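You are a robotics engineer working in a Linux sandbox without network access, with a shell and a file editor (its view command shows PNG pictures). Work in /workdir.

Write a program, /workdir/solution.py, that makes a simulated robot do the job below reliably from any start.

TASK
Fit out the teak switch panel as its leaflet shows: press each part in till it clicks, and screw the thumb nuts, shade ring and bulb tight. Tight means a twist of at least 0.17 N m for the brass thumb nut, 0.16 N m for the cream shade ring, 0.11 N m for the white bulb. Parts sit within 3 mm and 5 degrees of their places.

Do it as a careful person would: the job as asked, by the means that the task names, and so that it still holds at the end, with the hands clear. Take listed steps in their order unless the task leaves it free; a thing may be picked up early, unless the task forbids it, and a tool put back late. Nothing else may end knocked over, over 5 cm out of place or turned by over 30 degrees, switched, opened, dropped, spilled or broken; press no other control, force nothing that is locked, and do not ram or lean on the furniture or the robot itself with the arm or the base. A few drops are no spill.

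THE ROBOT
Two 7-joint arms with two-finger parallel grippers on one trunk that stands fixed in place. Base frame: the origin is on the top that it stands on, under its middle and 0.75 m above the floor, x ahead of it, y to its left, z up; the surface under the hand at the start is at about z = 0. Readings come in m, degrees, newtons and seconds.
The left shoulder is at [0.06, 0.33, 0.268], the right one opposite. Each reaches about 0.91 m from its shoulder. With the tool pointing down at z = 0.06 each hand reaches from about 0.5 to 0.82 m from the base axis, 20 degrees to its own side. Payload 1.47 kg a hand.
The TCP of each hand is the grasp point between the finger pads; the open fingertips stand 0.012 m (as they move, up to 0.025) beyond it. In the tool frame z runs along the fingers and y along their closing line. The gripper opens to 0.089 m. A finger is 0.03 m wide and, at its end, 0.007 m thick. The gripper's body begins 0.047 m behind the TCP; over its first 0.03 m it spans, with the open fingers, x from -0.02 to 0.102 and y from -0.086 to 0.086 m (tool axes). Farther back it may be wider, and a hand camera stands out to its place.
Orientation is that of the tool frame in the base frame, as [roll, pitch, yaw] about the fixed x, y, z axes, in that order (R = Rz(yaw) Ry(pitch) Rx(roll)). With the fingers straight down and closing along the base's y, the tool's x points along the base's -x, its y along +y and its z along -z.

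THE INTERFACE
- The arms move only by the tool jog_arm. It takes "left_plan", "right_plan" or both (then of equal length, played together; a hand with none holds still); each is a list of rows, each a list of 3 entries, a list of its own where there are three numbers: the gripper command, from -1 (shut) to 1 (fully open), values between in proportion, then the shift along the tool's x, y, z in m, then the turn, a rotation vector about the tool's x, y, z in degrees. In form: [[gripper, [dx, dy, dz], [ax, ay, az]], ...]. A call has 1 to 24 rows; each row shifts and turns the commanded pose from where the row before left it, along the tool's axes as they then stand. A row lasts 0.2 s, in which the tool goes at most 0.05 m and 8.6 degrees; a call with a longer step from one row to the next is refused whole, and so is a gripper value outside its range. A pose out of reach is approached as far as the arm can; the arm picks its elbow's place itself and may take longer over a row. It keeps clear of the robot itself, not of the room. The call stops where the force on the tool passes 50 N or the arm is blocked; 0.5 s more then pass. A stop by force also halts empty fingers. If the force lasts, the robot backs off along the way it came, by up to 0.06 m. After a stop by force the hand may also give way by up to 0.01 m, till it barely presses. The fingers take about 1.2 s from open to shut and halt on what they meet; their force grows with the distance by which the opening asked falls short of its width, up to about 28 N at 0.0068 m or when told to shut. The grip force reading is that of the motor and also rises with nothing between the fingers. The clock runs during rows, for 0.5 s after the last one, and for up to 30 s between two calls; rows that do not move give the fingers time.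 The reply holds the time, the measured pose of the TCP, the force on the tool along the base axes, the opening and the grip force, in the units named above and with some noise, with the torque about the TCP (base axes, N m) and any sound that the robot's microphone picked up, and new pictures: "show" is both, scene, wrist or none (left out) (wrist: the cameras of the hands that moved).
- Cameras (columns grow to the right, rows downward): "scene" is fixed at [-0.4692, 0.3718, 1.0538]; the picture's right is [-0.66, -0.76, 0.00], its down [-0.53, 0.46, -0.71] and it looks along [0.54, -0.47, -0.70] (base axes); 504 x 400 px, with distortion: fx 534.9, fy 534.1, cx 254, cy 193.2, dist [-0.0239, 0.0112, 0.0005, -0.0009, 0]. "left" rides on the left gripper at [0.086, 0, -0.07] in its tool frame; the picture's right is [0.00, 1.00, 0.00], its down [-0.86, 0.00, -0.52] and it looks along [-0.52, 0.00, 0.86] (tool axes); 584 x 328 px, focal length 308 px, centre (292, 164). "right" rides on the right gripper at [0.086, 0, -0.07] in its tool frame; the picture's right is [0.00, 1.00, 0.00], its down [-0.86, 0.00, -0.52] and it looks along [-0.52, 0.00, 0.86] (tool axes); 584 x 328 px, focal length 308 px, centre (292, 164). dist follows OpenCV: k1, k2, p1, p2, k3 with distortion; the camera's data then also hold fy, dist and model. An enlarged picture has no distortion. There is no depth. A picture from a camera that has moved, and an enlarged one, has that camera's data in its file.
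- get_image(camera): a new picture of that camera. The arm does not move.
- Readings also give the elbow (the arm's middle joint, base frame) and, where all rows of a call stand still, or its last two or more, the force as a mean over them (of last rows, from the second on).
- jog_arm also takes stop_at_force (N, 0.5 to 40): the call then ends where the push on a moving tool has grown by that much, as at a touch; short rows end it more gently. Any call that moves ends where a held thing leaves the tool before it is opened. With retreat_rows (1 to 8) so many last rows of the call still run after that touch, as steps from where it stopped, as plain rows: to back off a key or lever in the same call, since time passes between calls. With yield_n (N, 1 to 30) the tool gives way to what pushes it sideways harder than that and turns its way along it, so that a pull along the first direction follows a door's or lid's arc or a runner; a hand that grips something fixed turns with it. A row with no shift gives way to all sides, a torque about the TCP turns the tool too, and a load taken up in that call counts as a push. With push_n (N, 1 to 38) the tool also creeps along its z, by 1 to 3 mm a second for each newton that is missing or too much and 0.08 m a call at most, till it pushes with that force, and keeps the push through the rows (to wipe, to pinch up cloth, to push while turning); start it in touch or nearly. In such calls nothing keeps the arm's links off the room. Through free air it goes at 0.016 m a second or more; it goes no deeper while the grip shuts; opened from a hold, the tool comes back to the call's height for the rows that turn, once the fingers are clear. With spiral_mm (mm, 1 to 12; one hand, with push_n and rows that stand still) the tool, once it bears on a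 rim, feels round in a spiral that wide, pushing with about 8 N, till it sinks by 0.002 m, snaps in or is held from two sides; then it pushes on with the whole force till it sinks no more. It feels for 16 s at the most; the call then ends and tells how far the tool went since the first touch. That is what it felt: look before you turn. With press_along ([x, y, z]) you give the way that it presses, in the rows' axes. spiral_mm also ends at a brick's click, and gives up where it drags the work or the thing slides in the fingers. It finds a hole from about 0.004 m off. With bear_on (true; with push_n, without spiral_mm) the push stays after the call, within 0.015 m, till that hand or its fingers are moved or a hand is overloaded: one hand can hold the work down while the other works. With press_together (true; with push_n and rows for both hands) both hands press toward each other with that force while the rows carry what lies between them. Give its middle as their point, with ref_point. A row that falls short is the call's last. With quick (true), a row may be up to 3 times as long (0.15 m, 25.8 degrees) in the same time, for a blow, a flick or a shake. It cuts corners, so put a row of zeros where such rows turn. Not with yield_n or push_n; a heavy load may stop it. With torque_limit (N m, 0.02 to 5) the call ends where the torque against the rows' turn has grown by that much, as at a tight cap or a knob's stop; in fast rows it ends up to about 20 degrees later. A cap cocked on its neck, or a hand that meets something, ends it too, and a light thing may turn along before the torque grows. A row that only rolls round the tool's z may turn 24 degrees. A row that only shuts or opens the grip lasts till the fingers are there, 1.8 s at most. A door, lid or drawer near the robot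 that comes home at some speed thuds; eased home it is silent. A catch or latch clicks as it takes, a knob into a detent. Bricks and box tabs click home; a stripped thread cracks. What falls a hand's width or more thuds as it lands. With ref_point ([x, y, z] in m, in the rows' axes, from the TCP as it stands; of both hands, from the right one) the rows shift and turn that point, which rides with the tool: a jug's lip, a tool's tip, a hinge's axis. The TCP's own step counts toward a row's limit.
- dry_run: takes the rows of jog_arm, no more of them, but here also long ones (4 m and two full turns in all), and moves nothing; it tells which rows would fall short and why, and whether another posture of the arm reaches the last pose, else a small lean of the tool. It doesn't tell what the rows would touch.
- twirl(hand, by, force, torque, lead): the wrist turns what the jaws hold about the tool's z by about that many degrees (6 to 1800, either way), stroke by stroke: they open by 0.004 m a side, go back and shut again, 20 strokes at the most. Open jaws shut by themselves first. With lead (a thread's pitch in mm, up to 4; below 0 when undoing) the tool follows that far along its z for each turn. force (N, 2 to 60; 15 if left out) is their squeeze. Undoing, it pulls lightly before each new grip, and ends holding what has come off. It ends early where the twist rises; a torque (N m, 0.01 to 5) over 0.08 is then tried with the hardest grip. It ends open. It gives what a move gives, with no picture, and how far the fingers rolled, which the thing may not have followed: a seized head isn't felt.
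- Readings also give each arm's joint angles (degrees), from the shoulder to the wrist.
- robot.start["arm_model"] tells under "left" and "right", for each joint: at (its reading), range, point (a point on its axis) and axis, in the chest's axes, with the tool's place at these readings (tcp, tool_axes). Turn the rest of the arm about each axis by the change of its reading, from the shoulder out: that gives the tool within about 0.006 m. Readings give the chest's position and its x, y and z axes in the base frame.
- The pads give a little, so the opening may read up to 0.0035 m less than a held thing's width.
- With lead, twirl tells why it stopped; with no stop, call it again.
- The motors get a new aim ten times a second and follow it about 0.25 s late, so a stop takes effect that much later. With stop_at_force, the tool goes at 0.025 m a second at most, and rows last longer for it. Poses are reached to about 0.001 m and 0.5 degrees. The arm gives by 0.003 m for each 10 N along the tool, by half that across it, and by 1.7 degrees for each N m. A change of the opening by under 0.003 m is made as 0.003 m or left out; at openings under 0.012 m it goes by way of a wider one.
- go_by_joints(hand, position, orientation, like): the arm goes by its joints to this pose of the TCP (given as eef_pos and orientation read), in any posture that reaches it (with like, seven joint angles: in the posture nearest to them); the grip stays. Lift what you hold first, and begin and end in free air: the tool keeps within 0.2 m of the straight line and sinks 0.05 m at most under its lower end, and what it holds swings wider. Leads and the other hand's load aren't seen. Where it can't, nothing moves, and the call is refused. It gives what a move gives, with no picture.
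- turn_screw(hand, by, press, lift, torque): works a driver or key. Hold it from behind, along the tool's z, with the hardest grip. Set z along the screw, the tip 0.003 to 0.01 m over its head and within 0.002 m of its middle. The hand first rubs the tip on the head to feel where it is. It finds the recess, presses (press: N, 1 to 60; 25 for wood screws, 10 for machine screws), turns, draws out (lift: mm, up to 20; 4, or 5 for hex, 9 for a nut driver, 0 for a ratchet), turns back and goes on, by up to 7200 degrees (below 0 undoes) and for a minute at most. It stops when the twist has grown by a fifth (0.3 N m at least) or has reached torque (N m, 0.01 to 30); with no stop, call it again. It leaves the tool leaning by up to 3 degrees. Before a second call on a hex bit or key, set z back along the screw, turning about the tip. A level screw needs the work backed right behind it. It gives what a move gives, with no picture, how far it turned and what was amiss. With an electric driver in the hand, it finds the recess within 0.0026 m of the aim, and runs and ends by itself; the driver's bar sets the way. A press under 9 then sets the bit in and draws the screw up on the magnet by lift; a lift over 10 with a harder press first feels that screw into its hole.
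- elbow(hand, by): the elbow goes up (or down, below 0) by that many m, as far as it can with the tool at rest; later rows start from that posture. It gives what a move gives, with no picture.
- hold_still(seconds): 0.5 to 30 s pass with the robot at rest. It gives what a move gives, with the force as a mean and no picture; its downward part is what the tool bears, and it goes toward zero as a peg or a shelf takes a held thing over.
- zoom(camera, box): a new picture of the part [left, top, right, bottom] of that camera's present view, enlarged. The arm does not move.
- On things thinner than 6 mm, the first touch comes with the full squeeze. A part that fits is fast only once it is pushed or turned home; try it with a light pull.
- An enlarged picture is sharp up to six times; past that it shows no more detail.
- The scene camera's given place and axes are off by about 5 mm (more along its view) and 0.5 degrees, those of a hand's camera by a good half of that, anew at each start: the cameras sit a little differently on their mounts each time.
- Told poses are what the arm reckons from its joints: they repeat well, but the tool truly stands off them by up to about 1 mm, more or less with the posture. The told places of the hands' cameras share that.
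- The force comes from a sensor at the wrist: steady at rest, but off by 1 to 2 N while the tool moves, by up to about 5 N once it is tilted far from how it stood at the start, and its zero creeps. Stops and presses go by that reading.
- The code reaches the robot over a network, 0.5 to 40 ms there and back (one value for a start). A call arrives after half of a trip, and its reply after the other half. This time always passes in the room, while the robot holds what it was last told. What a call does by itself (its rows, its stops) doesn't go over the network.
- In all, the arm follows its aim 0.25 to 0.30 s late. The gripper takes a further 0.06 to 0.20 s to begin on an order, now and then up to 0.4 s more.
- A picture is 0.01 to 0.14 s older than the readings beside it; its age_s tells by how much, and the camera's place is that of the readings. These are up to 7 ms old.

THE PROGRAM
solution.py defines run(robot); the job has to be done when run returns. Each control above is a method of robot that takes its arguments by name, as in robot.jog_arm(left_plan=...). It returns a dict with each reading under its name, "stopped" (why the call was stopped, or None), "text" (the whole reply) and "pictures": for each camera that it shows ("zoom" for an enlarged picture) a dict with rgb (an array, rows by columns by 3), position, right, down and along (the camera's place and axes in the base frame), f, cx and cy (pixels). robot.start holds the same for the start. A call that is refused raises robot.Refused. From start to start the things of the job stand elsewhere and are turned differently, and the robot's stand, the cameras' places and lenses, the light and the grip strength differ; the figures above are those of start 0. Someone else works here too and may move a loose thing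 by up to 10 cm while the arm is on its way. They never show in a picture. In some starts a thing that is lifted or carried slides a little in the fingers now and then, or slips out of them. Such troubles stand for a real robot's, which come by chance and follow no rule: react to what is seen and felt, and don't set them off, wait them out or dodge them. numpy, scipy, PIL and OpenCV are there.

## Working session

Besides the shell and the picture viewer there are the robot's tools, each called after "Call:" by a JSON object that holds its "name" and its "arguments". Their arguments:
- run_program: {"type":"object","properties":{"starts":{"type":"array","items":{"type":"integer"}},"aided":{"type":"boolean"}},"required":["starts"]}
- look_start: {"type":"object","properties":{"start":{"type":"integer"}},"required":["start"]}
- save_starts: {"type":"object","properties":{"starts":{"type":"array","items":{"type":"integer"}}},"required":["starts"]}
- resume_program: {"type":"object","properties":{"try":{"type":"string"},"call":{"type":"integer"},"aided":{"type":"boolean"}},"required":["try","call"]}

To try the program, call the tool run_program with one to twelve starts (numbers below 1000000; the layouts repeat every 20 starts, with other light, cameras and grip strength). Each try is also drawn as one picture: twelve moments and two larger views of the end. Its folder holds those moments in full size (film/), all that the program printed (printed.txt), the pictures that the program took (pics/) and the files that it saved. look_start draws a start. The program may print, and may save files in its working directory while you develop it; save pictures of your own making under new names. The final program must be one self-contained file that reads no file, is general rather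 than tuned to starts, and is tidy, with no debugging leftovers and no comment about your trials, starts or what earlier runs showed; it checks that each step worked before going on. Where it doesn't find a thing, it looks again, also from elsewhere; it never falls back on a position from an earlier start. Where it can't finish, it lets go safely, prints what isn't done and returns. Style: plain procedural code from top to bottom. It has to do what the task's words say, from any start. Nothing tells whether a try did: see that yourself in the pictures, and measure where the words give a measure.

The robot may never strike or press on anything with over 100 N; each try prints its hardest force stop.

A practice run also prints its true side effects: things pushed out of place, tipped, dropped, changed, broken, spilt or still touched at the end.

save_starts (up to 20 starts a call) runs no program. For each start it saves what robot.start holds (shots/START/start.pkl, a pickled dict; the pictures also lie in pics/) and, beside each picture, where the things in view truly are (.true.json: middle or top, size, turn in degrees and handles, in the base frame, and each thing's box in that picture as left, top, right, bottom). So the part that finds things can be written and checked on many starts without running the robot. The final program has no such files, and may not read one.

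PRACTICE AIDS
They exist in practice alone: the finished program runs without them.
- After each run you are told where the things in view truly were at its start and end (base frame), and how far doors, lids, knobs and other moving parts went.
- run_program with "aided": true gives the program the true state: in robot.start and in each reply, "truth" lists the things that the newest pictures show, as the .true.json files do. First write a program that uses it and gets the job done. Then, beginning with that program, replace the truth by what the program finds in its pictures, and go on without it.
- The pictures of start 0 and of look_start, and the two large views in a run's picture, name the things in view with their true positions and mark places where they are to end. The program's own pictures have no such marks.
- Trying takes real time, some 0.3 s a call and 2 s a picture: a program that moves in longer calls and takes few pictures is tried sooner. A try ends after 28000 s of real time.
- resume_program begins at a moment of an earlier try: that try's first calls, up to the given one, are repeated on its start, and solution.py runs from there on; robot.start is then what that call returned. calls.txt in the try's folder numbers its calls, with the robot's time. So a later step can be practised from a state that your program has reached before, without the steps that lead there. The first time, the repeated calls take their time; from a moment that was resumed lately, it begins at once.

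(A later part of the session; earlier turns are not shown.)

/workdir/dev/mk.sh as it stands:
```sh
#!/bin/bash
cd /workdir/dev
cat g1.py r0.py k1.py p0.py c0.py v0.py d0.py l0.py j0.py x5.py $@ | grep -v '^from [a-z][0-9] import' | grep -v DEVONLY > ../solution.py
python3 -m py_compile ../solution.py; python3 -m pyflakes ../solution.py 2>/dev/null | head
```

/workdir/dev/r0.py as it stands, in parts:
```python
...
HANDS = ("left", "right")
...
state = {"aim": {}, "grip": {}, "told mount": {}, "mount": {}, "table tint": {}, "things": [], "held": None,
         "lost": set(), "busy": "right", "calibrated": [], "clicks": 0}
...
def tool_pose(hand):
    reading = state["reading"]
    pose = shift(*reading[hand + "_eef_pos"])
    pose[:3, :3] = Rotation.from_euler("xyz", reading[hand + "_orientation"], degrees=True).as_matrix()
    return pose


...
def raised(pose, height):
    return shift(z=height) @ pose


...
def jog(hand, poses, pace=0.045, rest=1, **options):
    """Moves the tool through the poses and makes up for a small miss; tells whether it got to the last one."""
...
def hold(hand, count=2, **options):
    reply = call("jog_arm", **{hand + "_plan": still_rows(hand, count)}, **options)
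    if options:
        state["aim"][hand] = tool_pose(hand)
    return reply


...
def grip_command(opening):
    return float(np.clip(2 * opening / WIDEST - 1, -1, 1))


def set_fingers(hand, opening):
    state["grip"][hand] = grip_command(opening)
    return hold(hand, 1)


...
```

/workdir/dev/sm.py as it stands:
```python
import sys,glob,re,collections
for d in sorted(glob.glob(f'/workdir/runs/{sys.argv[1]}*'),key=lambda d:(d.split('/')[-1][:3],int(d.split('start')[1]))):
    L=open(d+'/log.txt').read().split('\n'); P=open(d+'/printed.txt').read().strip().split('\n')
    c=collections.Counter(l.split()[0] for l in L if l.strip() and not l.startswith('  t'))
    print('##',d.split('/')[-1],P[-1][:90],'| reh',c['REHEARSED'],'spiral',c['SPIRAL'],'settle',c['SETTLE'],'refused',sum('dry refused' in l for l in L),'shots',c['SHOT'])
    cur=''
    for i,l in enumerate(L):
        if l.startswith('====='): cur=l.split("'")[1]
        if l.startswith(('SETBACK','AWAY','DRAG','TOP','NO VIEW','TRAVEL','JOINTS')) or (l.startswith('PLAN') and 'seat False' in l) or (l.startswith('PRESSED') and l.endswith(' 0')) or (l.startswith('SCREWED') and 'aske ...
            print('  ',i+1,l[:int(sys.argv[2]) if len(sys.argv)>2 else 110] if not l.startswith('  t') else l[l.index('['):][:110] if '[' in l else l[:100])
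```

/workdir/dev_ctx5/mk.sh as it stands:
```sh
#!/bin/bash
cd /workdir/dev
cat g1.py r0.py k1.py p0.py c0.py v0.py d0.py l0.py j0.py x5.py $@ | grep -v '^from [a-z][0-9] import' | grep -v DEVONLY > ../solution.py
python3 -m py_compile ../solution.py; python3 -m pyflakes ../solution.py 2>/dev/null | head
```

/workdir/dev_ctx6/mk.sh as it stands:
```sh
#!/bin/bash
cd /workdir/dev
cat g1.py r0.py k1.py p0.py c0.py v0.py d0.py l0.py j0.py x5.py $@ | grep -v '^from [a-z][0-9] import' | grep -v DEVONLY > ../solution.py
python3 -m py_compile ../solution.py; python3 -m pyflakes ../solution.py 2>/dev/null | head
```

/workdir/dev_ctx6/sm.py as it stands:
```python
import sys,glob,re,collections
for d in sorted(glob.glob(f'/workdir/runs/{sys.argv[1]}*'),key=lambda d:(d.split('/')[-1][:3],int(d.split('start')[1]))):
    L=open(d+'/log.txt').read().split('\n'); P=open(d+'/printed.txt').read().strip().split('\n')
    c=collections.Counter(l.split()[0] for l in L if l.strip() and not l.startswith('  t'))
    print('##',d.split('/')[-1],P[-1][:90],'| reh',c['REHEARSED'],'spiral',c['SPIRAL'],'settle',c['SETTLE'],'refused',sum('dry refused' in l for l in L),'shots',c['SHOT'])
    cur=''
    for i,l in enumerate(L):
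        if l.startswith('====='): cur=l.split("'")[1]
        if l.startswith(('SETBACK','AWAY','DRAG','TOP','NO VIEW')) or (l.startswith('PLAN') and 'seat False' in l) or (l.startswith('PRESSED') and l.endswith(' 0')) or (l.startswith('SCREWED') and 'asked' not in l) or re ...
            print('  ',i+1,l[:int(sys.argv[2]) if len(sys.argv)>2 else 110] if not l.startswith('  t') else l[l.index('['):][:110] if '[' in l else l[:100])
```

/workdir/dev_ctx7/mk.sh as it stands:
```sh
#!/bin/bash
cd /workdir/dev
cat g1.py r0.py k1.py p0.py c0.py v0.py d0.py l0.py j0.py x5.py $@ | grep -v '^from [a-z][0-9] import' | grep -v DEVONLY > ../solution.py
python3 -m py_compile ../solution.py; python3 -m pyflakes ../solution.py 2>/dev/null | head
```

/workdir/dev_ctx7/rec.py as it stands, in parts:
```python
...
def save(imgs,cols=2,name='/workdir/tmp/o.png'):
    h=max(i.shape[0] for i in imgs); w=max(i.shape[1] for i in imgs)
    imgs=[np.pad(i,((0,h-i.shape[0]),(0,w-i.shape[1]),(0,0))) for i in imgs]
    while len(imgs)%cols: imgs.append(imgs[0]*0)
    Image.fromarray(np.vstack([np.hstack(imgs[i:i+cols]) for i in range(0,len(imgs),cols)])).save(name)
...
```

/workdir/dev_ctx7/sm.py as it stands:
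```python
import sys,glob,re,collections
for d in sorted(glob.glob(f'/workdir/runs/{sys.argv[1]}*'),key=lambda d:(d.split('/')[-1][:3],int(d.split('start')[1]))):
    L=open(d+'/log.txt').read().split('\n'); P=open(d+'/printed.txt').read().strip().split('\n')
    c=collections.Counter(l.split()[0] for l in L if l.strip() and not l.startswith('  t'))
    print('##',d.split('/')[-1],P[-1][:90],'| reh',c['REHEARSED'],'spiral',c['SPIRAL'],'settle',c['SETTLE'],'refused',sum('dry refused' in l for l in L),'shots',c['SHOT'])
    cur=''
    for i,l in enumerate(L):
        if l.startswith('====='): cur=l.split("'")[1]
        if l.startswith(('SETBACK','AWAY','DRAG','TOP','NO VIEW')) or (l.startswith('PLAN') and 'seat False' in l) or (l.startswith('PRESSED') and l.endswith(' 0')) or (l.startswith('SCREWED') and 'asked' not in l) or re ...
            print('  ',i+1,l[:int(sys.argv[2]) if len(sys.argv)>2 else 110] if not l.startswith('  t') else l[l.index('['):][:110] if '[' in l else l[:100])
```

```bash
cd /workdir/dev; ./mk.sh; python3 sm.py 030 130 | grep -v "no brown module is\|no thumb nut is" | head -90
```

```text
## 030_start102 All parts are fitted. | reh 32 spiral 1 settle 29 refused 0 shots 120
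   19 TRAVEL True True True
   36 TRAVEL True True True
   49 TRAVEL True True True
   238 TRAVEL True True True
   461 TRAVEL True True True
   474 TRAVEL True True True
   514 TRAVEL False False False
   516 TRAVEL False False False
   517 NO VIEW there is no way for the arm
   518 TRAVEL False False False
   520 TRAVEL False False False
   521 NO VIEW there is no way for the arm
   523 TRAVEL True True True
   835 TRAVEL False False False
   1086 TRAVEL True True True
   1101 PLAN regulator right seat False c7.8 w46 o57 s22/22 a0 [ 0.047 -0.432  0.021] [0.351 0.031 0.   ]
   1182 TRAVEL True True True
   1257 SETBACK knob the fingers met something at the knob
   1324 TRAVEL True True True
## 030_start104 All parts are fitted. | reh 28 spiral 2 settle 26 refused 0 shots 133
   10 TRAVEL True True True
   16 TRAVEL True True True
   26 TRAVEL True True True
   43 TRAVEL True True True
   58 TRAVEL True True True
   75 TRAVEL True True True
   82 TRAVEL True True True
   229 PLAN red module left seat False c4.5 w24 o40 s22/22 a0 [0.081 0.245 0.022] [0.447 0.373 0.   ]
   231 TRAVEL True True True
   248 SETBACK red module something lies where the part was to go
   333 SETBACK white module the fingers didn't get the white module
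   401 TRAVEL True True True
   487 TRAVEL True True True
   537 TRAVEL True True True
   590 TRAVEL True True True
   650 DRAG cover strip left [-0.03  0.    0.  ] 0.0
   908 TRAVEL False False False
   948 TRAVEL False False False
   958 TRAVEL False False False
   959 NO VIEW there is no way for the arm
   1109 TRAVEL True True True
   1172 TRAVEL True True True
   1288 TRAVEL True True True
   1328 TRAVEL False False False
   1331 TRAVEL False False False
   1332 NO VIEW there is no way for the arm
   1360 PLAN charger left seat False c10.5 w36 o52 s22/22 a0 [ 0.07  -0.225  0.011] [0.375 0.259 0.011]
   1440 PLAN night light right seat False c15.3 w36 o43 s40/40 a0 [ 0.46  -0.214  0.013] [0.374 0.256 0.013]
   1456 TRAVEL True True True
   1496 TRAVEL True True True
## 030_start108 All parts are fitted. | reh 57 spiral 0 settle 26 refused 0 shots 141
   9 TRAVEL True True True
   15 TRAVEL True True True
   25 TRAVEL True True True
   41 TRAVEL True True True
   53 TRAVEL True True True
   357 TRAVEL False False False
   360 TRAVEL False False False
   361 NO VIEW there is no way for the arm
   387 PLAN brown module left seat False c3.2 w13 o29 s12/12 a0 [0.003 0.089 0.022] [0.405 0.205 0.   ]
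   528 SETBACK brown module the fingers didn't get the brown module
   593 TRAVEL True True True
   687 AWAY night light left seat False c8.6 w26 o42 s35/55 a0 [ 0.412 -0.161  0.041] [0.396 0.232 0.018]
   690 TRAVEL True True True
   704 ['the left forearm leant on something, up to 49 N', 'hardest press of base, trunk or arm so far: 47 N', 'stopp
   705 TRAVEL True False False
   706 SETBACK cover strip the arm was stopped on its way
   728 DRAG cover strip left [-0.011 -0.019  0.   ] 0.0
   1001 TRAVEL True True True
   1071 SETBACK white socket the white socket didn't come up
   1075 TRAVEL True True True
   1136 PLAN brown socket right seat False c3.9 w46 o62 s22/22 a0 [ 0.088 -0.436  0.015] [0.411 0.223 0.   ]
   1203 TRAVEL True True True
   1287 PLAN shade ring right seat False c1.6 w54 o70 s22/22 a0 [ 0.169 -0.34   0.008] [0.408 0.223 0.   ]
   1365 TRAVEL True True True
   1436 PLAN bulb right seat False c1.0 w46 o62 s22/22 a0 [ 0.054 -0.199  0.039] [0.408 0.223 0.   ]
   1439 TRAVEL True True True
   1563 TRAVEL True True True
## 030_start109 All parts are fitted. | reh 26 spiral 0 settle 31 refused 0 shots 125
   24 TRAVEL True True True
   46 TRAVEL True True True
   58 TRAVEL True True True
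   172 TRAVEL False False False
   174 TRAVEL False False False
   175 NO VIEW there is no way for the arm
   177 TRAVEL True True True
   180 TRAVEL False False False
   181 NO VIEW there is no way for the arm
   191 TRAVEL True True True
```

```bash
cd /workdir/runs; sed -n '224,262p;322,345p' 030_start104/log.txt | cut -c1-190; echo; sed -n '515,530p;1060,1073p' 030_start108/log.txt | cut -c1-190
```

```text
SHOT 15
SPOT [0.086 0.236 0.015] ('red module', 0.76)
LOOK red module [0.08  0.245 0.022] [('red module', 0.76, 1.0, [1.0, -0.0, -0.0], [])]
  t221 jog l 137.7 224.0 124.3 | -179.5 -45.8 159.6 F 0.4 -0.4 -0.5 T 0.06 0.09 -0.05 g 0.0396 0.0 q 26 -18 9 157 12 85 -173   
REHEARSED left 4.5 True True
PLAN red module left seat False c4.5 w24 o40 s22/22 a0 [0.081 0.245 0.022] [0.447 0.373 0.   ]
  t226 jog l 107.1 203.1 118.5 | -180.0 22.3 -58.4 F 0.3 -0.5 -0.1 T 0.08 0.04 -0.01 g 0.0396 0.0 q 28 -53 40 168 27 84 -20   
TRAVEL True True True
  t228 jog l 253.5 99.6 299.6 | -179.9 0.3 -49.7 F 0.1 -0.5 0.1 T 0.07 0.01 -0.01 g 0.0396 0.1 q 10 -42 29 136 19 83 -20   
  t229 go_ l 252.4 99.6 359.8 | -179.9 -0.2 -49.8 F 0.2 -0.5 0.1 T 0.09 0.03 -0.01 g 0.0396 0.1 q 48 -34 1 126 1 88 -0   
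  t231 jog l 106.9 203.9 119.2 | 179.9 22.3 -58.7 F 0.3 -0.3 -0.1 T 0.06 0.04 0.01 g 0.0396 0.1 q 57 -44 9 170 8 77 0   
  t232 jog l 107.0 203.8 119.2 | 179.8 22.3 -58.7 F 0.2 -0.6 -0.1 T 0.09 0.03 0.00 g 0.0396 0.2 q 57 -44 9 170 8 77 0   
SHOT 16
HOVER red module sure 0.71 share 0.71 [0.066 0.563 0.   ] 0.9
  t233 jog l 98.5 217.0 78.7 | -179.9 21.9 -58.2 F 0.3 -0.4 -0.2 T 0.07 0.04 0.01 g 0.0396 0.0 q 58 -43 10 177 10 68 0   
  t235 jog l 92.6 227.6 49.5 | -179.9 21.8 -58.1 F 0.1 -0.6 0.0 T 0.09 0.02 -0.01 g 0.0396 0.1 q 59 -40 11 181 12 61 0 {'stop_at_force': 5}  
  t236 jog l 92.6 227.6 49.6 | -179.9 21.8 -58.2 F 0.1 -0.5 0.1 T 0.09 0.03 -0.01 g 0.0241 27.9 q 59 -40 11 181 12 61 0   
  t237 jog l 93.1 227.0 98.9 | 180.0 21.9 -57.9 F -0.3 -1.5 -0.3 T 0.05 0.06 0.01 g 0.0244 27.6 q 58 -52 10 177 10 77 1   
  t241 jog l 469.0 372.1 85.3 | 180.0 21.9 -0.4 F 0.1 -0.6 -0.2 T 0.08 0.02 -0.04 g 0.0244 28.0 q 16 18 -22 118 5 66 -10   
  t242 jog l 468.9 371.8 85.5 | 180.0 21.9 -0.4 F 0.1 -0.5 -0.3 T 0.07 0.03 -0.03 g 0.0244 28.1 q 16 18 -22 118 5 67 -9   
SHOT 17
HELD red module [0.32 0.19 0.68] [ 0.  -0.2  0. ] 0.44 31
  t243 jog l 468.9 373.1 63.0 | 179.9 22.0 0.1 F -0.4 -0.3 2.6 T 0.06 0.14 -0.03 g 0.0244 27.0 q 15 21 -22 119 6 64 -10   
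  t244 jog l 469.1 373.1 62.8 | 179.7 21.6 0.0 F 0.0 -0.4 -0.4 T 0.06 0.01 -0.03 g 0.0241 27.4 q 15 21 -22 119 6 63 -10 {'stop_at_force': 3} STOP 
SETBACK red module something lies where the part was to go
  t246 jog l 469.0 373.0 62.9 | 179.7 21.7 0.0 F 0.1 -0.3 -0.5 T 0.06 0.03 -0.03 g 0.0241 27.8 q 15 21 -22 119 6 63 -10   
  t247 jog l 468.0 372.7 102.8 | 179.7 21.7 0.0 F 0.1 -0.4 -0.3 T 0.05 0.02 -0.03 g 0.0241 27.9 q 16 16 -22 118 4 69 -9   
  t248 jog l 442.6 391.0 84.2 | -180.0 22.0 0.2 F 0.1 -0.4 -0.4 T 0.05 0.03 -0.03 g 0.0241 27.7 q 15 15 -23 124 3 64 -10   
  t249 jog l 442.9 390.9 84.5 | -180.0 22.0 0.1 F 0.1 -0.3 -0.4 T 0.04 0.03 -0.02 g 0.0241 27.7 q 15 15 -23 124 3 65 -10   
SHOT 18
HELD red module [4.99 0.17 6.44] [ 0.  23.3 -0. ] 0.82 31
  t251 jog l 442.8 390.9 84.4 | -180.0 22.0 0.1 F 0.2 -0.3 -0.4 T 0.04 0.05 -0.02 g 0.0241 28.0 q 15 15 -23 124 3 65 -10   
  t252 jog l 443.0 390.8 114.7 | -180.0 22.0 0.1 F 0.1 -0.4 -0.5 T 0.06 0.04 -0.04 g 0.0241 27.9 q 15 11 -23 122 1 69 -9   
  t255 jog l 423.8 359.7 82.7 | 179.9 45.2 -90.1 F 0.6 -0.5 -0.4 T 0.07 0.06 0.07 g 0.0241 27.8 q 28 8 -11 141 -50 60 -36   
  t256 jog l 423.8 359.6 82.5 | 179.9 45.2 -90.1 F 0.6 -0.5 -0.3 T 0.07 0.06 0.06 g 0.0241 27.9 q 28 8 -11 141 -50 60 -36   
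SHOT 19
HELD red module [-0.2   0.04  0.36] [ 0. -0.  0.] 0.77 1
  t257 jog l 423.8 359.6 82.6 | 179.9 45.2 -90.1 F 0.7 -0.5 -0.3 T 0.07 0.06 0.07 g 0.0241 27.3 q 28 8 -11 141 -50 60 -36   
  t258 jog l 423.4 358.8 112.5 | -179.9 45.2 -90.1 F 0.7 -0.5 -0.4 T 0.07 0.07 0.06 g 0.0241 27.5 q 28 3 -10 141 -48 64 -39   
REHEARSED left 3.0 True True
PLAN white module left seat True c3.0 w46 o62 s12/12 a0 [0.533 0.204 0.022] [0.227 0.068 0.015]
  t312 jog l 536.1 218.0 119.7 | 179.9 -11.7 -103.6 F 0.2 -0.5 -0.2 T 0.06 0.04 -0.02 g 0.0622 0.0 q 22 13 -14 120 19 50 -108   
  t313 jog l 535.9 218.0 119.9 | -180.0 -11.7 -103.5 F 0.0 -0.5 -0.4 T 0.05 0.01 -0.02 g 0.0622 0.1 q 22 13 -14 120 19 50 -108   
SHOT 27
HOVER white module sure 0.69 share 0.69 [-0.071 -0.564  0.   ] 0.1
  t314 jog l 535.5 209.5 78.7 | 179.8 -12.2 -103.9 F 0.5 -0.4 -0.2 T 0.06 0.07 -0.03 g 0.0622 0.0 q 22 18 -12 122 23 45 -110   
  t316 jog l 533.1 202.8 46.8 | 179.7 -12.2 -104.0 F 0.1 -0.4 -0.3 T 0.05 0.02 -0.01 g 0.0622 0.0 q 21 21 -10 122 25 40 -112 {'stop_at_force': 5}  
  t318 jog l 533.2 202.8 46.9 | 179.8 -12.2 -104.0 F 0.2 -0.4 -0.3 T 0.06 0.03 -0.01 g 0.0 22.3 q 21 21 -10 122 25 40 -112   
  t319 jog l 533.2 202.8 46.8 | 179.8 -12.2 -104.0 F 0.0 -0.5 -0.3 T 0.06 0.01 -0.01 g 0.0625 0.0 q 21 21 -10 122 25 40 -112   
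  t320 jog l 533.5 203.6 107.5 | 180.0 -12.2 -103.9 F 0.2 -0.4 -0.5 T 0.05 0.03 -0.02 g 0.0625 0.0 q 22 14 -12 121 20 48 -108   
SETBACK white module the fingers didn't get the white module
  t321 jog l 532.7 203.7 146.9 | 180.0 -12.2 -104.0 F 0.2 -0.4 -0.4 T 0.06 0.04 -0.02 g 0.0625 0.1 q 22 10 -12 119 18 53 -105   
  t323 jog l 527.2 237.5 136.6 | -179.9 -31.0 -79.9 F 0.3 -0.4 -0.2 T 0.04 0.05 -0.03 g 0.0884 0.1 q 14 7 -14 129 45 48 -112   
  t324 jog l 527.4 237.3 136.7 | -179.9 -31.0 -80.0 F 0.4 -0.4 -0.2 T 0.04 0.06 -0.03 g 0.0884 0.0 q 14 7 -14 129 45 48 -112   
SHOT 28
SPOT [0.569 0.263 0.015] ('white module', 0.68)
LOOK white module [0.533 0.204 0.022] []
  t326 jog l 527.1 236.1 276.9 | 179.9 -31.3 -80.3 F 0.4 -0.4 -0.3 T 0.04 0.05 -0.04 g 0.0884 0.0 q 13 -5 -14 119 33 65 -96   
  t327 jog l 527.1 235.9 276.6 | 179.8 -31.3 -80.3 F 0.6 -0.3 -0.3 T 0.03 0.07 -0.05 g 0.0884 0.0 q 13 -5 -14 119 33 65 -96   
SHOT 29
SPOT [0.569 0.262 0.015] ('white module', 0.8)
SPOT [0.421 0.233 0.015] ('thumb nut', 0.84)
SPOT [0.401 0.162 0.015] ('thumb nut', 0.86)

LOOK brown module [0.344 0.353 0.022] [('brown module', 0.6, 1.0, [1.0, -0.0, 0.0], [])]
  t470 jog l 325.0 382.7 140.7 | -179.8 -30.9 -60.0 F 0.2 0.1 -0.4 T -0.04 0.01 -0.01 g 0.0619 0.1 q -11 -37 -23 167 23 50 -105   
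REHEARSED left 2.4 True True
PLAN brown module left seat True c2.4 w46 o62 s0/0 a0 [0.344 0.353 0.022] [ 0.239 -0.125  0.015]
  t473 jog l 344.6 353.4 117.6 | 179.8 -0.2 -21.4 F -0.1 -0.5 -0.2 T 0.08 -0.01 0.01 g 0.0619 0.1 q -21 -28 18 162 12 46 -36   
  t473 jog l 344.5 353.6 117.6 | 179.8 -0.2 -21.4 F -0.1 -0.6 -0.3 T 0.09 -0.01 0.01 g 0.0619 0.0 q -21 -28 18 162 12 46 -36   
SHOT 46
HOVER brown module sure 0.54 share 0.61 [-0.196  0.326  0.   ] 1.0
  t474 jog l 344.2 353.2 75.2 | 179.9 0.4 -20.4 F -0.4 -0.5 -0.6 T 0.05 -0.04 0.00 g 0.0619 0.0 q -22 -20 20 165 12 35 -33   
  t476 jog l 344.5 353.3 43.6 | -180.0 0.3 -20.4 F -0.3 -0.7 -0.4 T 0.11 -0.03 0.02 g 0.0619 0.1 q -23 -12 21 166 10 26 -32 {'stop_at_force': 5}  
  t478 jog l 344.4 353.3 43.3 | -180.0 0.2 -20.4 F -0.3 -0.7 -0.4 T 0.10 -0.03 0.01 g 0.0 22.4 q -23 -12 21 166 10 26 -32   
  t480 jog l 344.4 353.3 43.3 | -180.0 0.2 -20.4 F -0.3 -0.7 -0.4 T 0.11 -0.03 0.01 g 0.0616 0.1 q -23 -12 21 166 10 26 -32   
  t481 jog l 344.6 353.8 103.7 | -180.0 0.2 -20.4 F 0.0 -0.6 0.0 T 0.09 0.01 0.01 g 0.0616 0.1 q -23 -26 20 163 13 42 -35   
SETBACK brown module the fingers didn't get the brown module
  t482 jog l 345.1 353.6 143.7 | -180.0 0.2 -20.4 F -0.1 -0.6 0.2 T 0.08 0.00 0.01 g 0.0616 0.0 q -23 -32 18 160 12 52 -35   
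  t484 jog l 326.6 383.9 140.2 | 180.0 -31.0 -60.0 F 0.1 0.1 -0.4 T -0.03 0.02 0.00 g 0.0889 0.0 q -10 -36 -24 167 23 50 -105   
  t1479 jog r 308.1 -482.1 121.1 | -179.4 12.2 -42.5 F 1.2 0.1 -0.8 T 0.01 0.23 0.03 g 0.0619 0.0 q -55 -17 21 151 10 58 2   ['hardest press of base, trunk or arm so far: 47 N']
SETTLE 0.0023 0.6
  t1480 jog r 308.0 -482.3 121.2 | -179.4 12.2 -42.6 F 1.1 0.1 -0.8 T 0.03 0.22 0.02 g 0.0619 0.1 q -55 -17 21 151 10 58 2   ['hardest press of base, trunk or arm so far: 47 N']
  t1481 jog r 308.0 -485.2 119.6 | 179.9 12.2 -42.3 F 1.3 0.3 -0.8 T -0.01 0.25 0.03 g 0.0619 0.0 q -55 -16 22 150 9 58 2   ['hardest press of base, trunk or arm so far: 47 N']
  t1482 jog r 307.9 -485.1 119.7 | 179.9 12.2 -42.3 F 1.3 0.3 -0.8 T -0.01 0.26 0.03 g 0.0619 0.1 q -55 -16 22 150 9 58 2   ['hardest press of base, trunk or arm so far: 47 N']
SHOT 90
HOVER white socket sure 0.89 share 0.89 [1.157 0.676 0.   ] 0.1
  t1483 jog r 302.9 -477.2 78.2 | 179.8 12.0 -42.3 F 1.0 0.2 -1.2 T 0.02 0.22 0.01 g 0.0619 0.1 q -54 -12 22 155 8 49 3   ['hardest press of base, trunk or arm so far: 47 N']
  t1485 jog r 297.9 -472.0 47.6 | 179.8 12.0 -42.3 F 1.1 0.6 -0.7 T -0.06 0.22 0.03 g 0.0619 0.1 q -54 -7 23 157 7 42 5 {'stop_at_force': 5}  ['hardest press of base, trunk or arm so far: 47
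  t1486 jog r 297.8 -471.9 47.5 | 179.8 11.9 -42.4 F 1.2 0.4 -0.7 T -0.02 0.23 0.03 g 0.0458 27.4 q -54 -7 23 157 7 41 5   ['hardest press of base, trunk or arm so far: 47 N']
  t1488 jog r 297.7 -471.9 97.1 | 179.9 12.0 -42.4 F 1.3 0.4 -0.7 T -0.02 0.24 0.03 g 0.0353 0.1 q -53 -17 21 155 10 53 3  STOP ['hardest press of base, trunk or arm so far: 47 N', 'stopped 
SETBACK white socket the white socket didn't come up
  t1490 jog r 297.9 -472.0 97.1 | 179.9 12.0 -42.4 F 1.2 0.5 -0.7 T -0.04 0.23 0.03 g 0.0 22.1 q -53 -17 21 155 10 53 3   ['hardest press of base, trunk or arm so far: 47 N']
  t1491 jog r 298.0 -472.0 136.8 | 179.9 11.9 -42.4 F 1.2 0.4 -1.2 T -0.02 0.24 0.03 g 0.0 22.5 q -52 -22 19 152 10 62 2   ['hardest press of base, trunk or arm so far: 47 N']
```

```bash
cd /workdir/dev; cat rec.py
```

```text
import pickle,glob,sys,os
import numpy as np
from PIL import Image
np.set_printoptions(precision=3,suppress=True,linewidth=200,legacy='1.25')
import g1
import j0
from j0 import *
def verbose():
    import l0,d0,c0,r0
    for m in (j0,l0,d0,c0,r0): m.log=print
def unbrief(t):
    t=dict(t)
    t['shape']=KINDS[t['kind']]['shape'] if t['kind'] in KINDS else make_shape([t['shape']])
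    t['guesses']=[t]
    return t
_c={}
def shots(run):
    if run not in _c:
        d=glob.glob(f'/workdir/runs/{run}')[0]
        _c[run]=(*pickle.load(open(d+'/shots.pkl','rb')),sorted(glob.glob(d+'/pics/*_zoom.png'),key=lambda p:int(os.path.basename(p).split('_')[0])))
    return _c[run]
def load(run,n):
    S,ex,files=shots(run); sh=S[n]
    state.update({k:v for k,v in ex.items()})
    state['mount']=dict(sh['mount']); state['table tint']=dict(sh['tint']); state['lost']=set(sh.get('lost',[]))
    state['things']=[unbrief(t) for t in sh['things']]
    state['held']=sh['held'] and dict(sh['held'],thing=unbrief(sh['held']['thing']))
    state['busy']=sh['hand']
    pic=dict(sh,rgb=np.array(Image.open(files[n]).convert('RGB')))
    return make_view(pic,sh['hand'],sh['tool'],sh['gap'])
def draw(img,view,shape,pose,colour,k,others=()):
    p,d=seen_edges(shape,pose,view,others,spacing=3)
    for u,v in pixels_of(view,carried(pose,p)): cv2.circle(img,(int((u+.5)*k),int((v+.5)*k)),1,colour,-1)
def picture(view,k=2,things=True,held=True,extra=()):
    img=cv2.resize(view['rgb'],None,fx=k,fy=k,interpolation=cv2.INTER_CUBIC)
    hid=list(view['robot'])
    h=state['held']
    if h: hid.append((h['thing']['shape'],view['tool']@inverse(h['hold'])))
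    if things:
        for t in state['things']: draw(img,view,t['shape'],t['pose'],(0,255,255) if 'seat' in t else (255,255,0),k,hid+[(o['shape'],o['pose']) for o in state['things'] if o is not t and o['kind'] in KINDS])
    if h and held: draw(img,view,h['thing']['shape'],view['tool']@inverse(h['hold']),(255,0,255),k,view['robot'])
    for sh,po,c in extra: draw(img,view,sh,po,c,k,view['robot'])
    return img
def save(imgs,cols=2,name='/workdir/tmp/o.png'):
    h=max(i.shape[0] for i in imgs); w=max(i.shape[1] for i in imgs)
    imgs=[np.pad(i,((0,h-i.shape[0]),(0,w-i.shape[1]),(0,0))) for i in imgs]
    while len(imgs)%cols: imgs.append(imgs[0]*0)
    Image.fromarray(np.vstack([np.hstack(imgs[i:i+cols]) for i in range(0,len(imgs),cols)])).save(name)
if __name__=='__main__':
    mode,run=sys.argv[1:3]; verbose(); out=[]
    for n in map(int,sys.argv[3:]):
        v=load(run,n)
        k=v['rgb'].shape[1]/584
        if 'f' in mode:
            if state['held']: fit_held(v)
            fit_board(v,(8,6,5,4,3,2,1.5,1))
        z=2/k if 'c' in mode else 1.1/k
        img=picture(v,z,things='r' not in mode,held='r' not in mode)
        if 'c' in mode: img=img[220:656,334:834]
        out.append(img)
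    save(out,min(len(out),3 if 'c' in mode else 2))
```

```bash
cd /workdir/dev; OMP_NUM_THREADS=1 python3 rec.py c 030_start104 16 17 18; grep -n -B14 -A22 "something lies where" ../runs/030_start109/log.txt | grep -v "  t" | cut -c1-150
```

```text
233-SETTLE 0.0025 0.5
237-SETTLE 0.0026 0.6
241-SHOT 13
242-HELD red module [ 6.02 -0.65  7.59] [-0.  24.7 -0. ] 0.68 31
245:SETBACK red module something lies where the part was to go
251-SHOT 14
252-HELD red module [ 0.25 -0.11 -0.02] [-0.   0.3 -0. ] 0.66 1
259-SHOT 15
260-SPOT [ 0.401 -0.304  0.015] ('red module', 0.43)
261-SPOT [ 0.327 -0.32   0.015] ('fuse carrier', 0.7)
262-SPOT [ 0.346 -0.242  0.015] ('thumb nut', 0.69)
263-LOOK red module [ 0.399 -0.296  0.023] [('red module', 0.43, 0.0, [4.0, -13.0, -0.0], [])]
265-REHEARSED right 7.6 True True
266-PLAN red module right seat False c7.6 w24 o40 s50/40 a0 [ 0.403 -0.309  0.023] [ 0.423 -0.278  0.   ]
```

View /workdir/tmp/o.png

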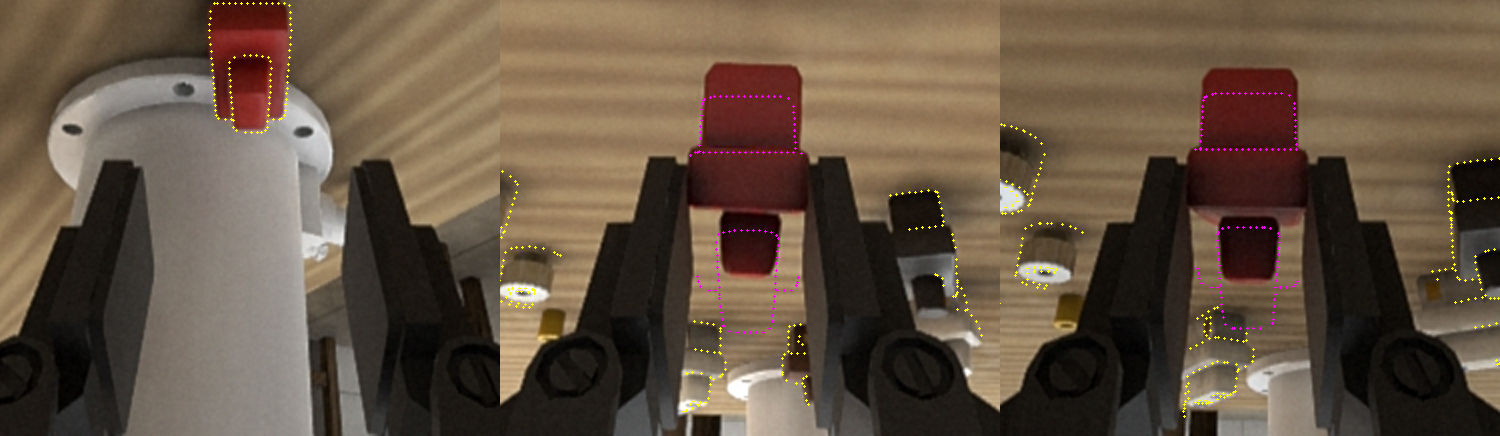

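```bash
cd /workdir/runs; sed -n '224,252p' 030_start109/log.txt | cut -c1-170; grep -n " 23[2-6]\.[0-9]" 030_start104/calls.txt | cut -c1-150 | head; head -3 030_start104/calls.txt
```

```text
  t220 go_ r 253.3 -100.3 359.9 | -179.8 0.0 50.1 F -0.2 -0.3 -0.4 T 0.05 -0.03 -0.01 g 0.0351 0.1 q 48 -34 1 126 1 88 -1   
  t222 jog r 20.6 -203.4 117.8 | 179.6 21.9 79.8 F -1.4 0.2 -0.1 T -0.02 -0.18 0.09 g 0.0351 0.0 q 75 -50 24 171 21 80 -0   
  t223 jog r 20.7 -203.0 118.1 | 179.7 21.9 79.8 F -1.3 0.1 -0.2 T -0.01 -0.17 0.07 g 0.0351 0.0 q 75 -50 24 171 21 80 -0   
SHOT 12
HOVER red module sure 0.70 share 0.70 [0.602 2.1   0.   ] 1.2
  t224 jog r 17.3 -216.1 79.5 | -179.9 22.4 78.7 F -1.4 0.2 0.1 T -0.02 -0.18 0.08 g 0.0351 0.0 q 77 -47 26 176 25 72 0   
  t226 jog r 15.0 -228.2 49.5 | -179.8 22.4 78.7 F -1.4 0.7 -0.3 T -0.10 -0.17 0.09 g 0.0351 0.1 q 84 -42 23 181 26 63 3 {'stop_at_force': 5}  
  t228 jog r 15.0 -228.4 49.3 | -179.8 22.4 78.7 F -1.3 0.5 0.1 T -0.06 -0.17 0.09 g 0.024 28.0 q 84 -42 23 181 26 63 3   
  t229 jog r 13.9 -226.9 100.1 | -179.6 22.2 78.6 F -4.3 2.5 -1.8 T 0.06 -0.08 -0.02 g 0.0243 28.3 q 82 -54 19 177 21 80 4   
SETTLE 0.0025 0.5
  t229 jog r 14.0 -227.0 100.2 | -179.5 22.2 78.6 F -3.7 2.2 -1.2 T 0.00 -0.11 0.02 g 0.0243 27.6 q 82 -54 19 177 21 80 4   
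  t230 jog r 15.0 -227.2 99.9 | -179.7 21.9 78.7 F -6.3 1.9 2.5 T -0.04 0.03 -0.11 g 0.0243 27.8 q 83 -55 19 177 21 80 4   
  t234 jog r 423.9 -255.2 86.1 | 179.6 22.1 90.3 F -0.9 -0.1 0.0 T 0.04 -0.11 0.05 g 0.0243 27.5 q 34 1 -12 142 -28 49 -48   
SETTLE 0.0026 0.6
  t235 jog r 423.9 -255.3 86.0 | 179.6 22.1 90.3 F -1.0 0.0 -0.1 T 0.03 -0.12 0.06 g 0.0243 27.7 q 34 1 -12 142 -28 48 -48   
  t236 jog r 423.5 -256.2 84.2 | -179.9 21.8 90.0 F -1.3 0.1 0.4 T 0.02 -0.17 0.08 g 0.0243 27.9 q 34 2 -12 141 -27 48 -49   
  t237 jog r 423.4 -256.1 84.2 | 180.0 21.8 90.0 F -1.3 0.0 0.3 T 0.03 -0.16 0.09 g 0.0243 27.3 q 34 2 -12 141 -27 48 -49   
SHOT 13
HELD red module [ 6.02 -0.65  7.59] [-0.  24.7 -0. ] 0.68 31
  t238 jog r 423.6 -245.7 59.3 | 179.7 46.7 89.6 F -2.2 1.5 -0.4 T -0.16 -0.22 0.25 g 0.0243 27.7 q 44 20 -11 129 -38 66 -30   
  t240 jog r 423.2 -246.1 53.3 | 179.8 46.7 89.6 F -3.1 1.3 0.4 T -0.10 -0.31 0.35 g 0.0243 27.1 q 44 20 -11 129 -38 66 -30 {'stop_at_force': 3} STOP 
SETBACK red module something lies where the part was to go
  t242 jog r 423.1 -246.1 53.3 | 179.7 46.7 89.6 F -3.1 1.3 0.2 T -0.12 -0.32 0.35 g 0.0243 28.1 q 44 20 -11 129 -38 66 -30   
  t243 jog r 423.7 -245.7 93.5 | 179.9 46.8 89.7 F -2.1 1.4 0.1 T -0.09 -0.22 0.25 g 0.0243 28.2 q 44 15 -10 129 -37 71 -33   
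  t248 jog r 400.8 -268.5 110.5 | 164.7 -41.5 -67.8 F -2.1 1.1 0.3 T -0.05 -0.23 0.23 g 0.0243 28.4 q 50 6 -18 137 -37 69 128   
  t250 jog r 398.5 -270.8 90.1 | 179.9 -43.4 -89.8 F -2.5 1.2 0.0 T -0.09 -0.26 0.27 g 0.0243 28.1 q 49 8 -18 138 -38 65 146   
  t250 jog r 398.5 -270.7 90.3 | 179.8 -43.4 -89.8 F -2.2 1.2 0.0 T -0.08 -0.24 0.24 g 0.0243 28.0 q 49 8 -18 138 -38 65 146   
SHOT 14
HELD red module [ 0.25 -0.11 -0.02] [-0.   0.3 -0. ] 0.66 1
128:128 232.0 s jog_arm
129:129 232.0 s zoom
130:130 232.8 s jog_arm
131:131 234.6 s jog_arm
132:132 235.9 s jog_arm
133:133 235.9 s dry_run
1 3.6 s go_by_joints
2 6.0 s go_by_joints
3 8.4 s go_by_joints
```

```bash
cd /workdir/dev; cat > x8.py <<'E'
def run(robot):
    state.update(robot=robot, reading=robot.start)
    for hand in HANDS:
        state["aim"][hand], state["grip"][hand] = tool_pose(hand), 1.0
    h="left"
    state["grip"][h]=grip_command(0.0396)
    def pic():
        hold(h,2); robot.zoom(camera=h,box=[146,110,438,328])
    pic(); set_fingers(h,0); pic()
    for dz in (0.005,0.02,0.025,0.08):
        jog(h,[raised(state["aim"][h],dz)]); pic()
E
./mk.sh x8.py
```

```text
(no output)
```

Call:
{"name": "resume_program", "arguments": {"try": "030_start104", "call": 131, "aided": true}}

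```text
start 104: the program ran to its end; ended at 245 s after 17 calls; force stops 0; side effects: sb gang1 is still touched; picture: runs/035_start104/film.png
truly, at the start (base frame, m): teak board middle [0.269, -0.022, 0.034], turned -92.0 degrees; cream cover strip middle [0.44, -0.02, 0.005], turned -92.0 degrees; red indicator module middle [0.082, 0.245, 0.022], turned 32.0 degrees; white switch module middle [0.09, 0.051, 0.022], turned 47.0 degrees; white switch module middle [0.534, 0.204, 0.022], turned 76.0 degrees; brown switch module middle [0.262, 0.212, 0.022], turned 105.0 degrees; white switch module middle [0.188, 0.185, 0.022], turned -67.0 degrees; brown switch module middle [0.176, 0.33, 0.022], turned 171.0 degrees; black bell push module middle [0.338, 0.303, 0.022], turned -75.0 degrees; brass thumb nut middle [0.395, 0.16, 0.009], turned -43.0 degrees; brass thumb nut middle [0.418, 0.235, 0.009], turned -38.0 degrees; porcelain fuse carrier middle [0.167, 0.413, 0.022], turned -121.0 degrees; porcelain fuse carrier middle [0.244, 0.281, 0.022], turned 30.0 degrees; white socket module middle [0.29, -0.451, 0.015], turned -140.0 degrees; black charger middle [0.071, -0.223, 0.011], turned -156.0 degrees; green night light middle [0.46, -0.214, 0.013], turned -28.0 degrees
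truly, at the end (base frame, m): teak board middle [0.269, -0.022, 0.034], turned -92.0 degrees; cream cover strip middle [0.44, -0.02, 0.005], turned -92.0 degrees; red indicator module middle [0.083, 0.24, 0.143], turned 34.0 degrees; white switch module middle [0.09, 0.051, 0.022], turned 47.0 degrees; white switch module middle [0.534, 0.204, 0.022], turned 76.0 degrees; brown switch module middle [0.262, 0.212, 0.022], turned 105.0 degrees; white switch module middle [0.188, 0.185, 0.022], turned -67.0 degrees; brown switch module middle [0.176, 0.33, 0.022], turned 171.0 degrees; black bell push module middle [0.338, 0.303, 0.022], turned -75.0 degrees; brass thumb nut middle [0.395, 0.16, 0.009], turned -43.0 degrees; brass thumb nut middle [0.418, 0.235, 0.009], turned -38.0 degrees; porcelain fuse carrier middle [0.167, 0.413, 0.022], turned -121.0 degrees; porcelain fuse carrier middle [0.244, 0.281, 0.022], turned 30.0 degrees; white socket module middle [0.29, -0.451, 0.015], turned -140.0 degrees; green night light middle [0.46, -0.214, 0.013], turned -28.0 degrees; grey regulator module middle [0.338, -0.261, 0.021], turned 138.0 degrees
```

```bash
cd /workdir/runs/035_start104; cut -c1-150 log.txt; python3 - <<'E'
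from PIL import Image
import glob,numpy as np
F=sorted(glob.glob('pics/*zoom.png'))[-6:]
I=[np.array(Image.open(f).convert('RGB').resize((440,328))) for f in F]
Image.fromarray(np.vstack([np.hstack(I[:3]),np.hstack(I[3:])])).save('/workdir/tmp/o.png')
E
```

```text
  t236 jog l 92.7 227.5 49.6 | 180.0 21.8 -58.2 F 0.2 -0.6 -0.1 T 0.10 0.03 -0.01 g 0.0396 0.1 q 59 -40 11 181 12 61 0   
  t237 jog l 92.7 227.4 49.7 | 180.0 21.8 -58.1 F 0.1 -0.5 0.3 T 0.09 0.02 -0.01 g 0.0241 27.9 q 59 -40 11 181 12 61 0   
  t238 jog l 92.7 227.4 49.7 | 180.0 21.8 -58.1 F 0.1 -0.5 0.4 T 0.09 0.01 -0.01 g 0.0241 28.3 q 59 -40 11 181 12 61 0   
  t239 jog l 92.8 227.4 54.1 | 180.0 21.8 -58.1 F 0.1 -0.5 -0.4 T 0.07 0.02 -0.02 g 0.0241 27.6 q 59 -41 11 181 11 62 0   
  t240 jog l 92.7 227.5 54.0 | 180.0 21.8 -58.1 F 0.2 -0.5 -0.5 T 0.08 0.03 -0.01 g 0.0241 28.0 q 59 -41 11 181 11 62 0   
  t241 jog l 91.3 227.5 73.5 | 179.5 21.6 -57.9 F -4.7 -3.1 -3.4 T -0.12 0.18 0.21 g 0.0244 27.9 q 59 -47 10 180 11 69 1   
  t242 jog l 91.3 227.4 73.5 | 179.5 21.6 -57.9 F -4.6 -3.1 -3.2 T -0.12 0.17 0.20 g 0.0244 28.1 q 59 -47 10 180 11 69 1   
  t242 jog l 92.5 226.5 99.1 | 180.0 21.8 -58.2 F 0.2 -0.5 -0.4 T 0.08 0.03 -0.01 g 0.0244 28.1 q 58 -52 10 177 10 77 1   
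  t243 jog l 92.5 226.5 99.1 | 180.0 21.8 -58.2 F 0.2 -0.5 -0.3 T 0.08 0.02 -0.01 g 0.0244 28.2 q 58 -52 10 177 10 77 1   
  t244 jog l 92.6 227.5 179.5 | 180.0 21.8 -58.2 F 0.2 -0.4 -0.4 T 0.06 0.03 -0.01 g 0.0244 27.5 q 58 -59 7 166 7 95 1   
  t245 jog l 92.7 227.5 179.4 | 180.0 21.8 -58.2 F 0.1 -0.5 -0.3 T 0.07 0.02 -0.02 g 0.0244 28.0 q 58 -59 7 166 7 95 1   
```

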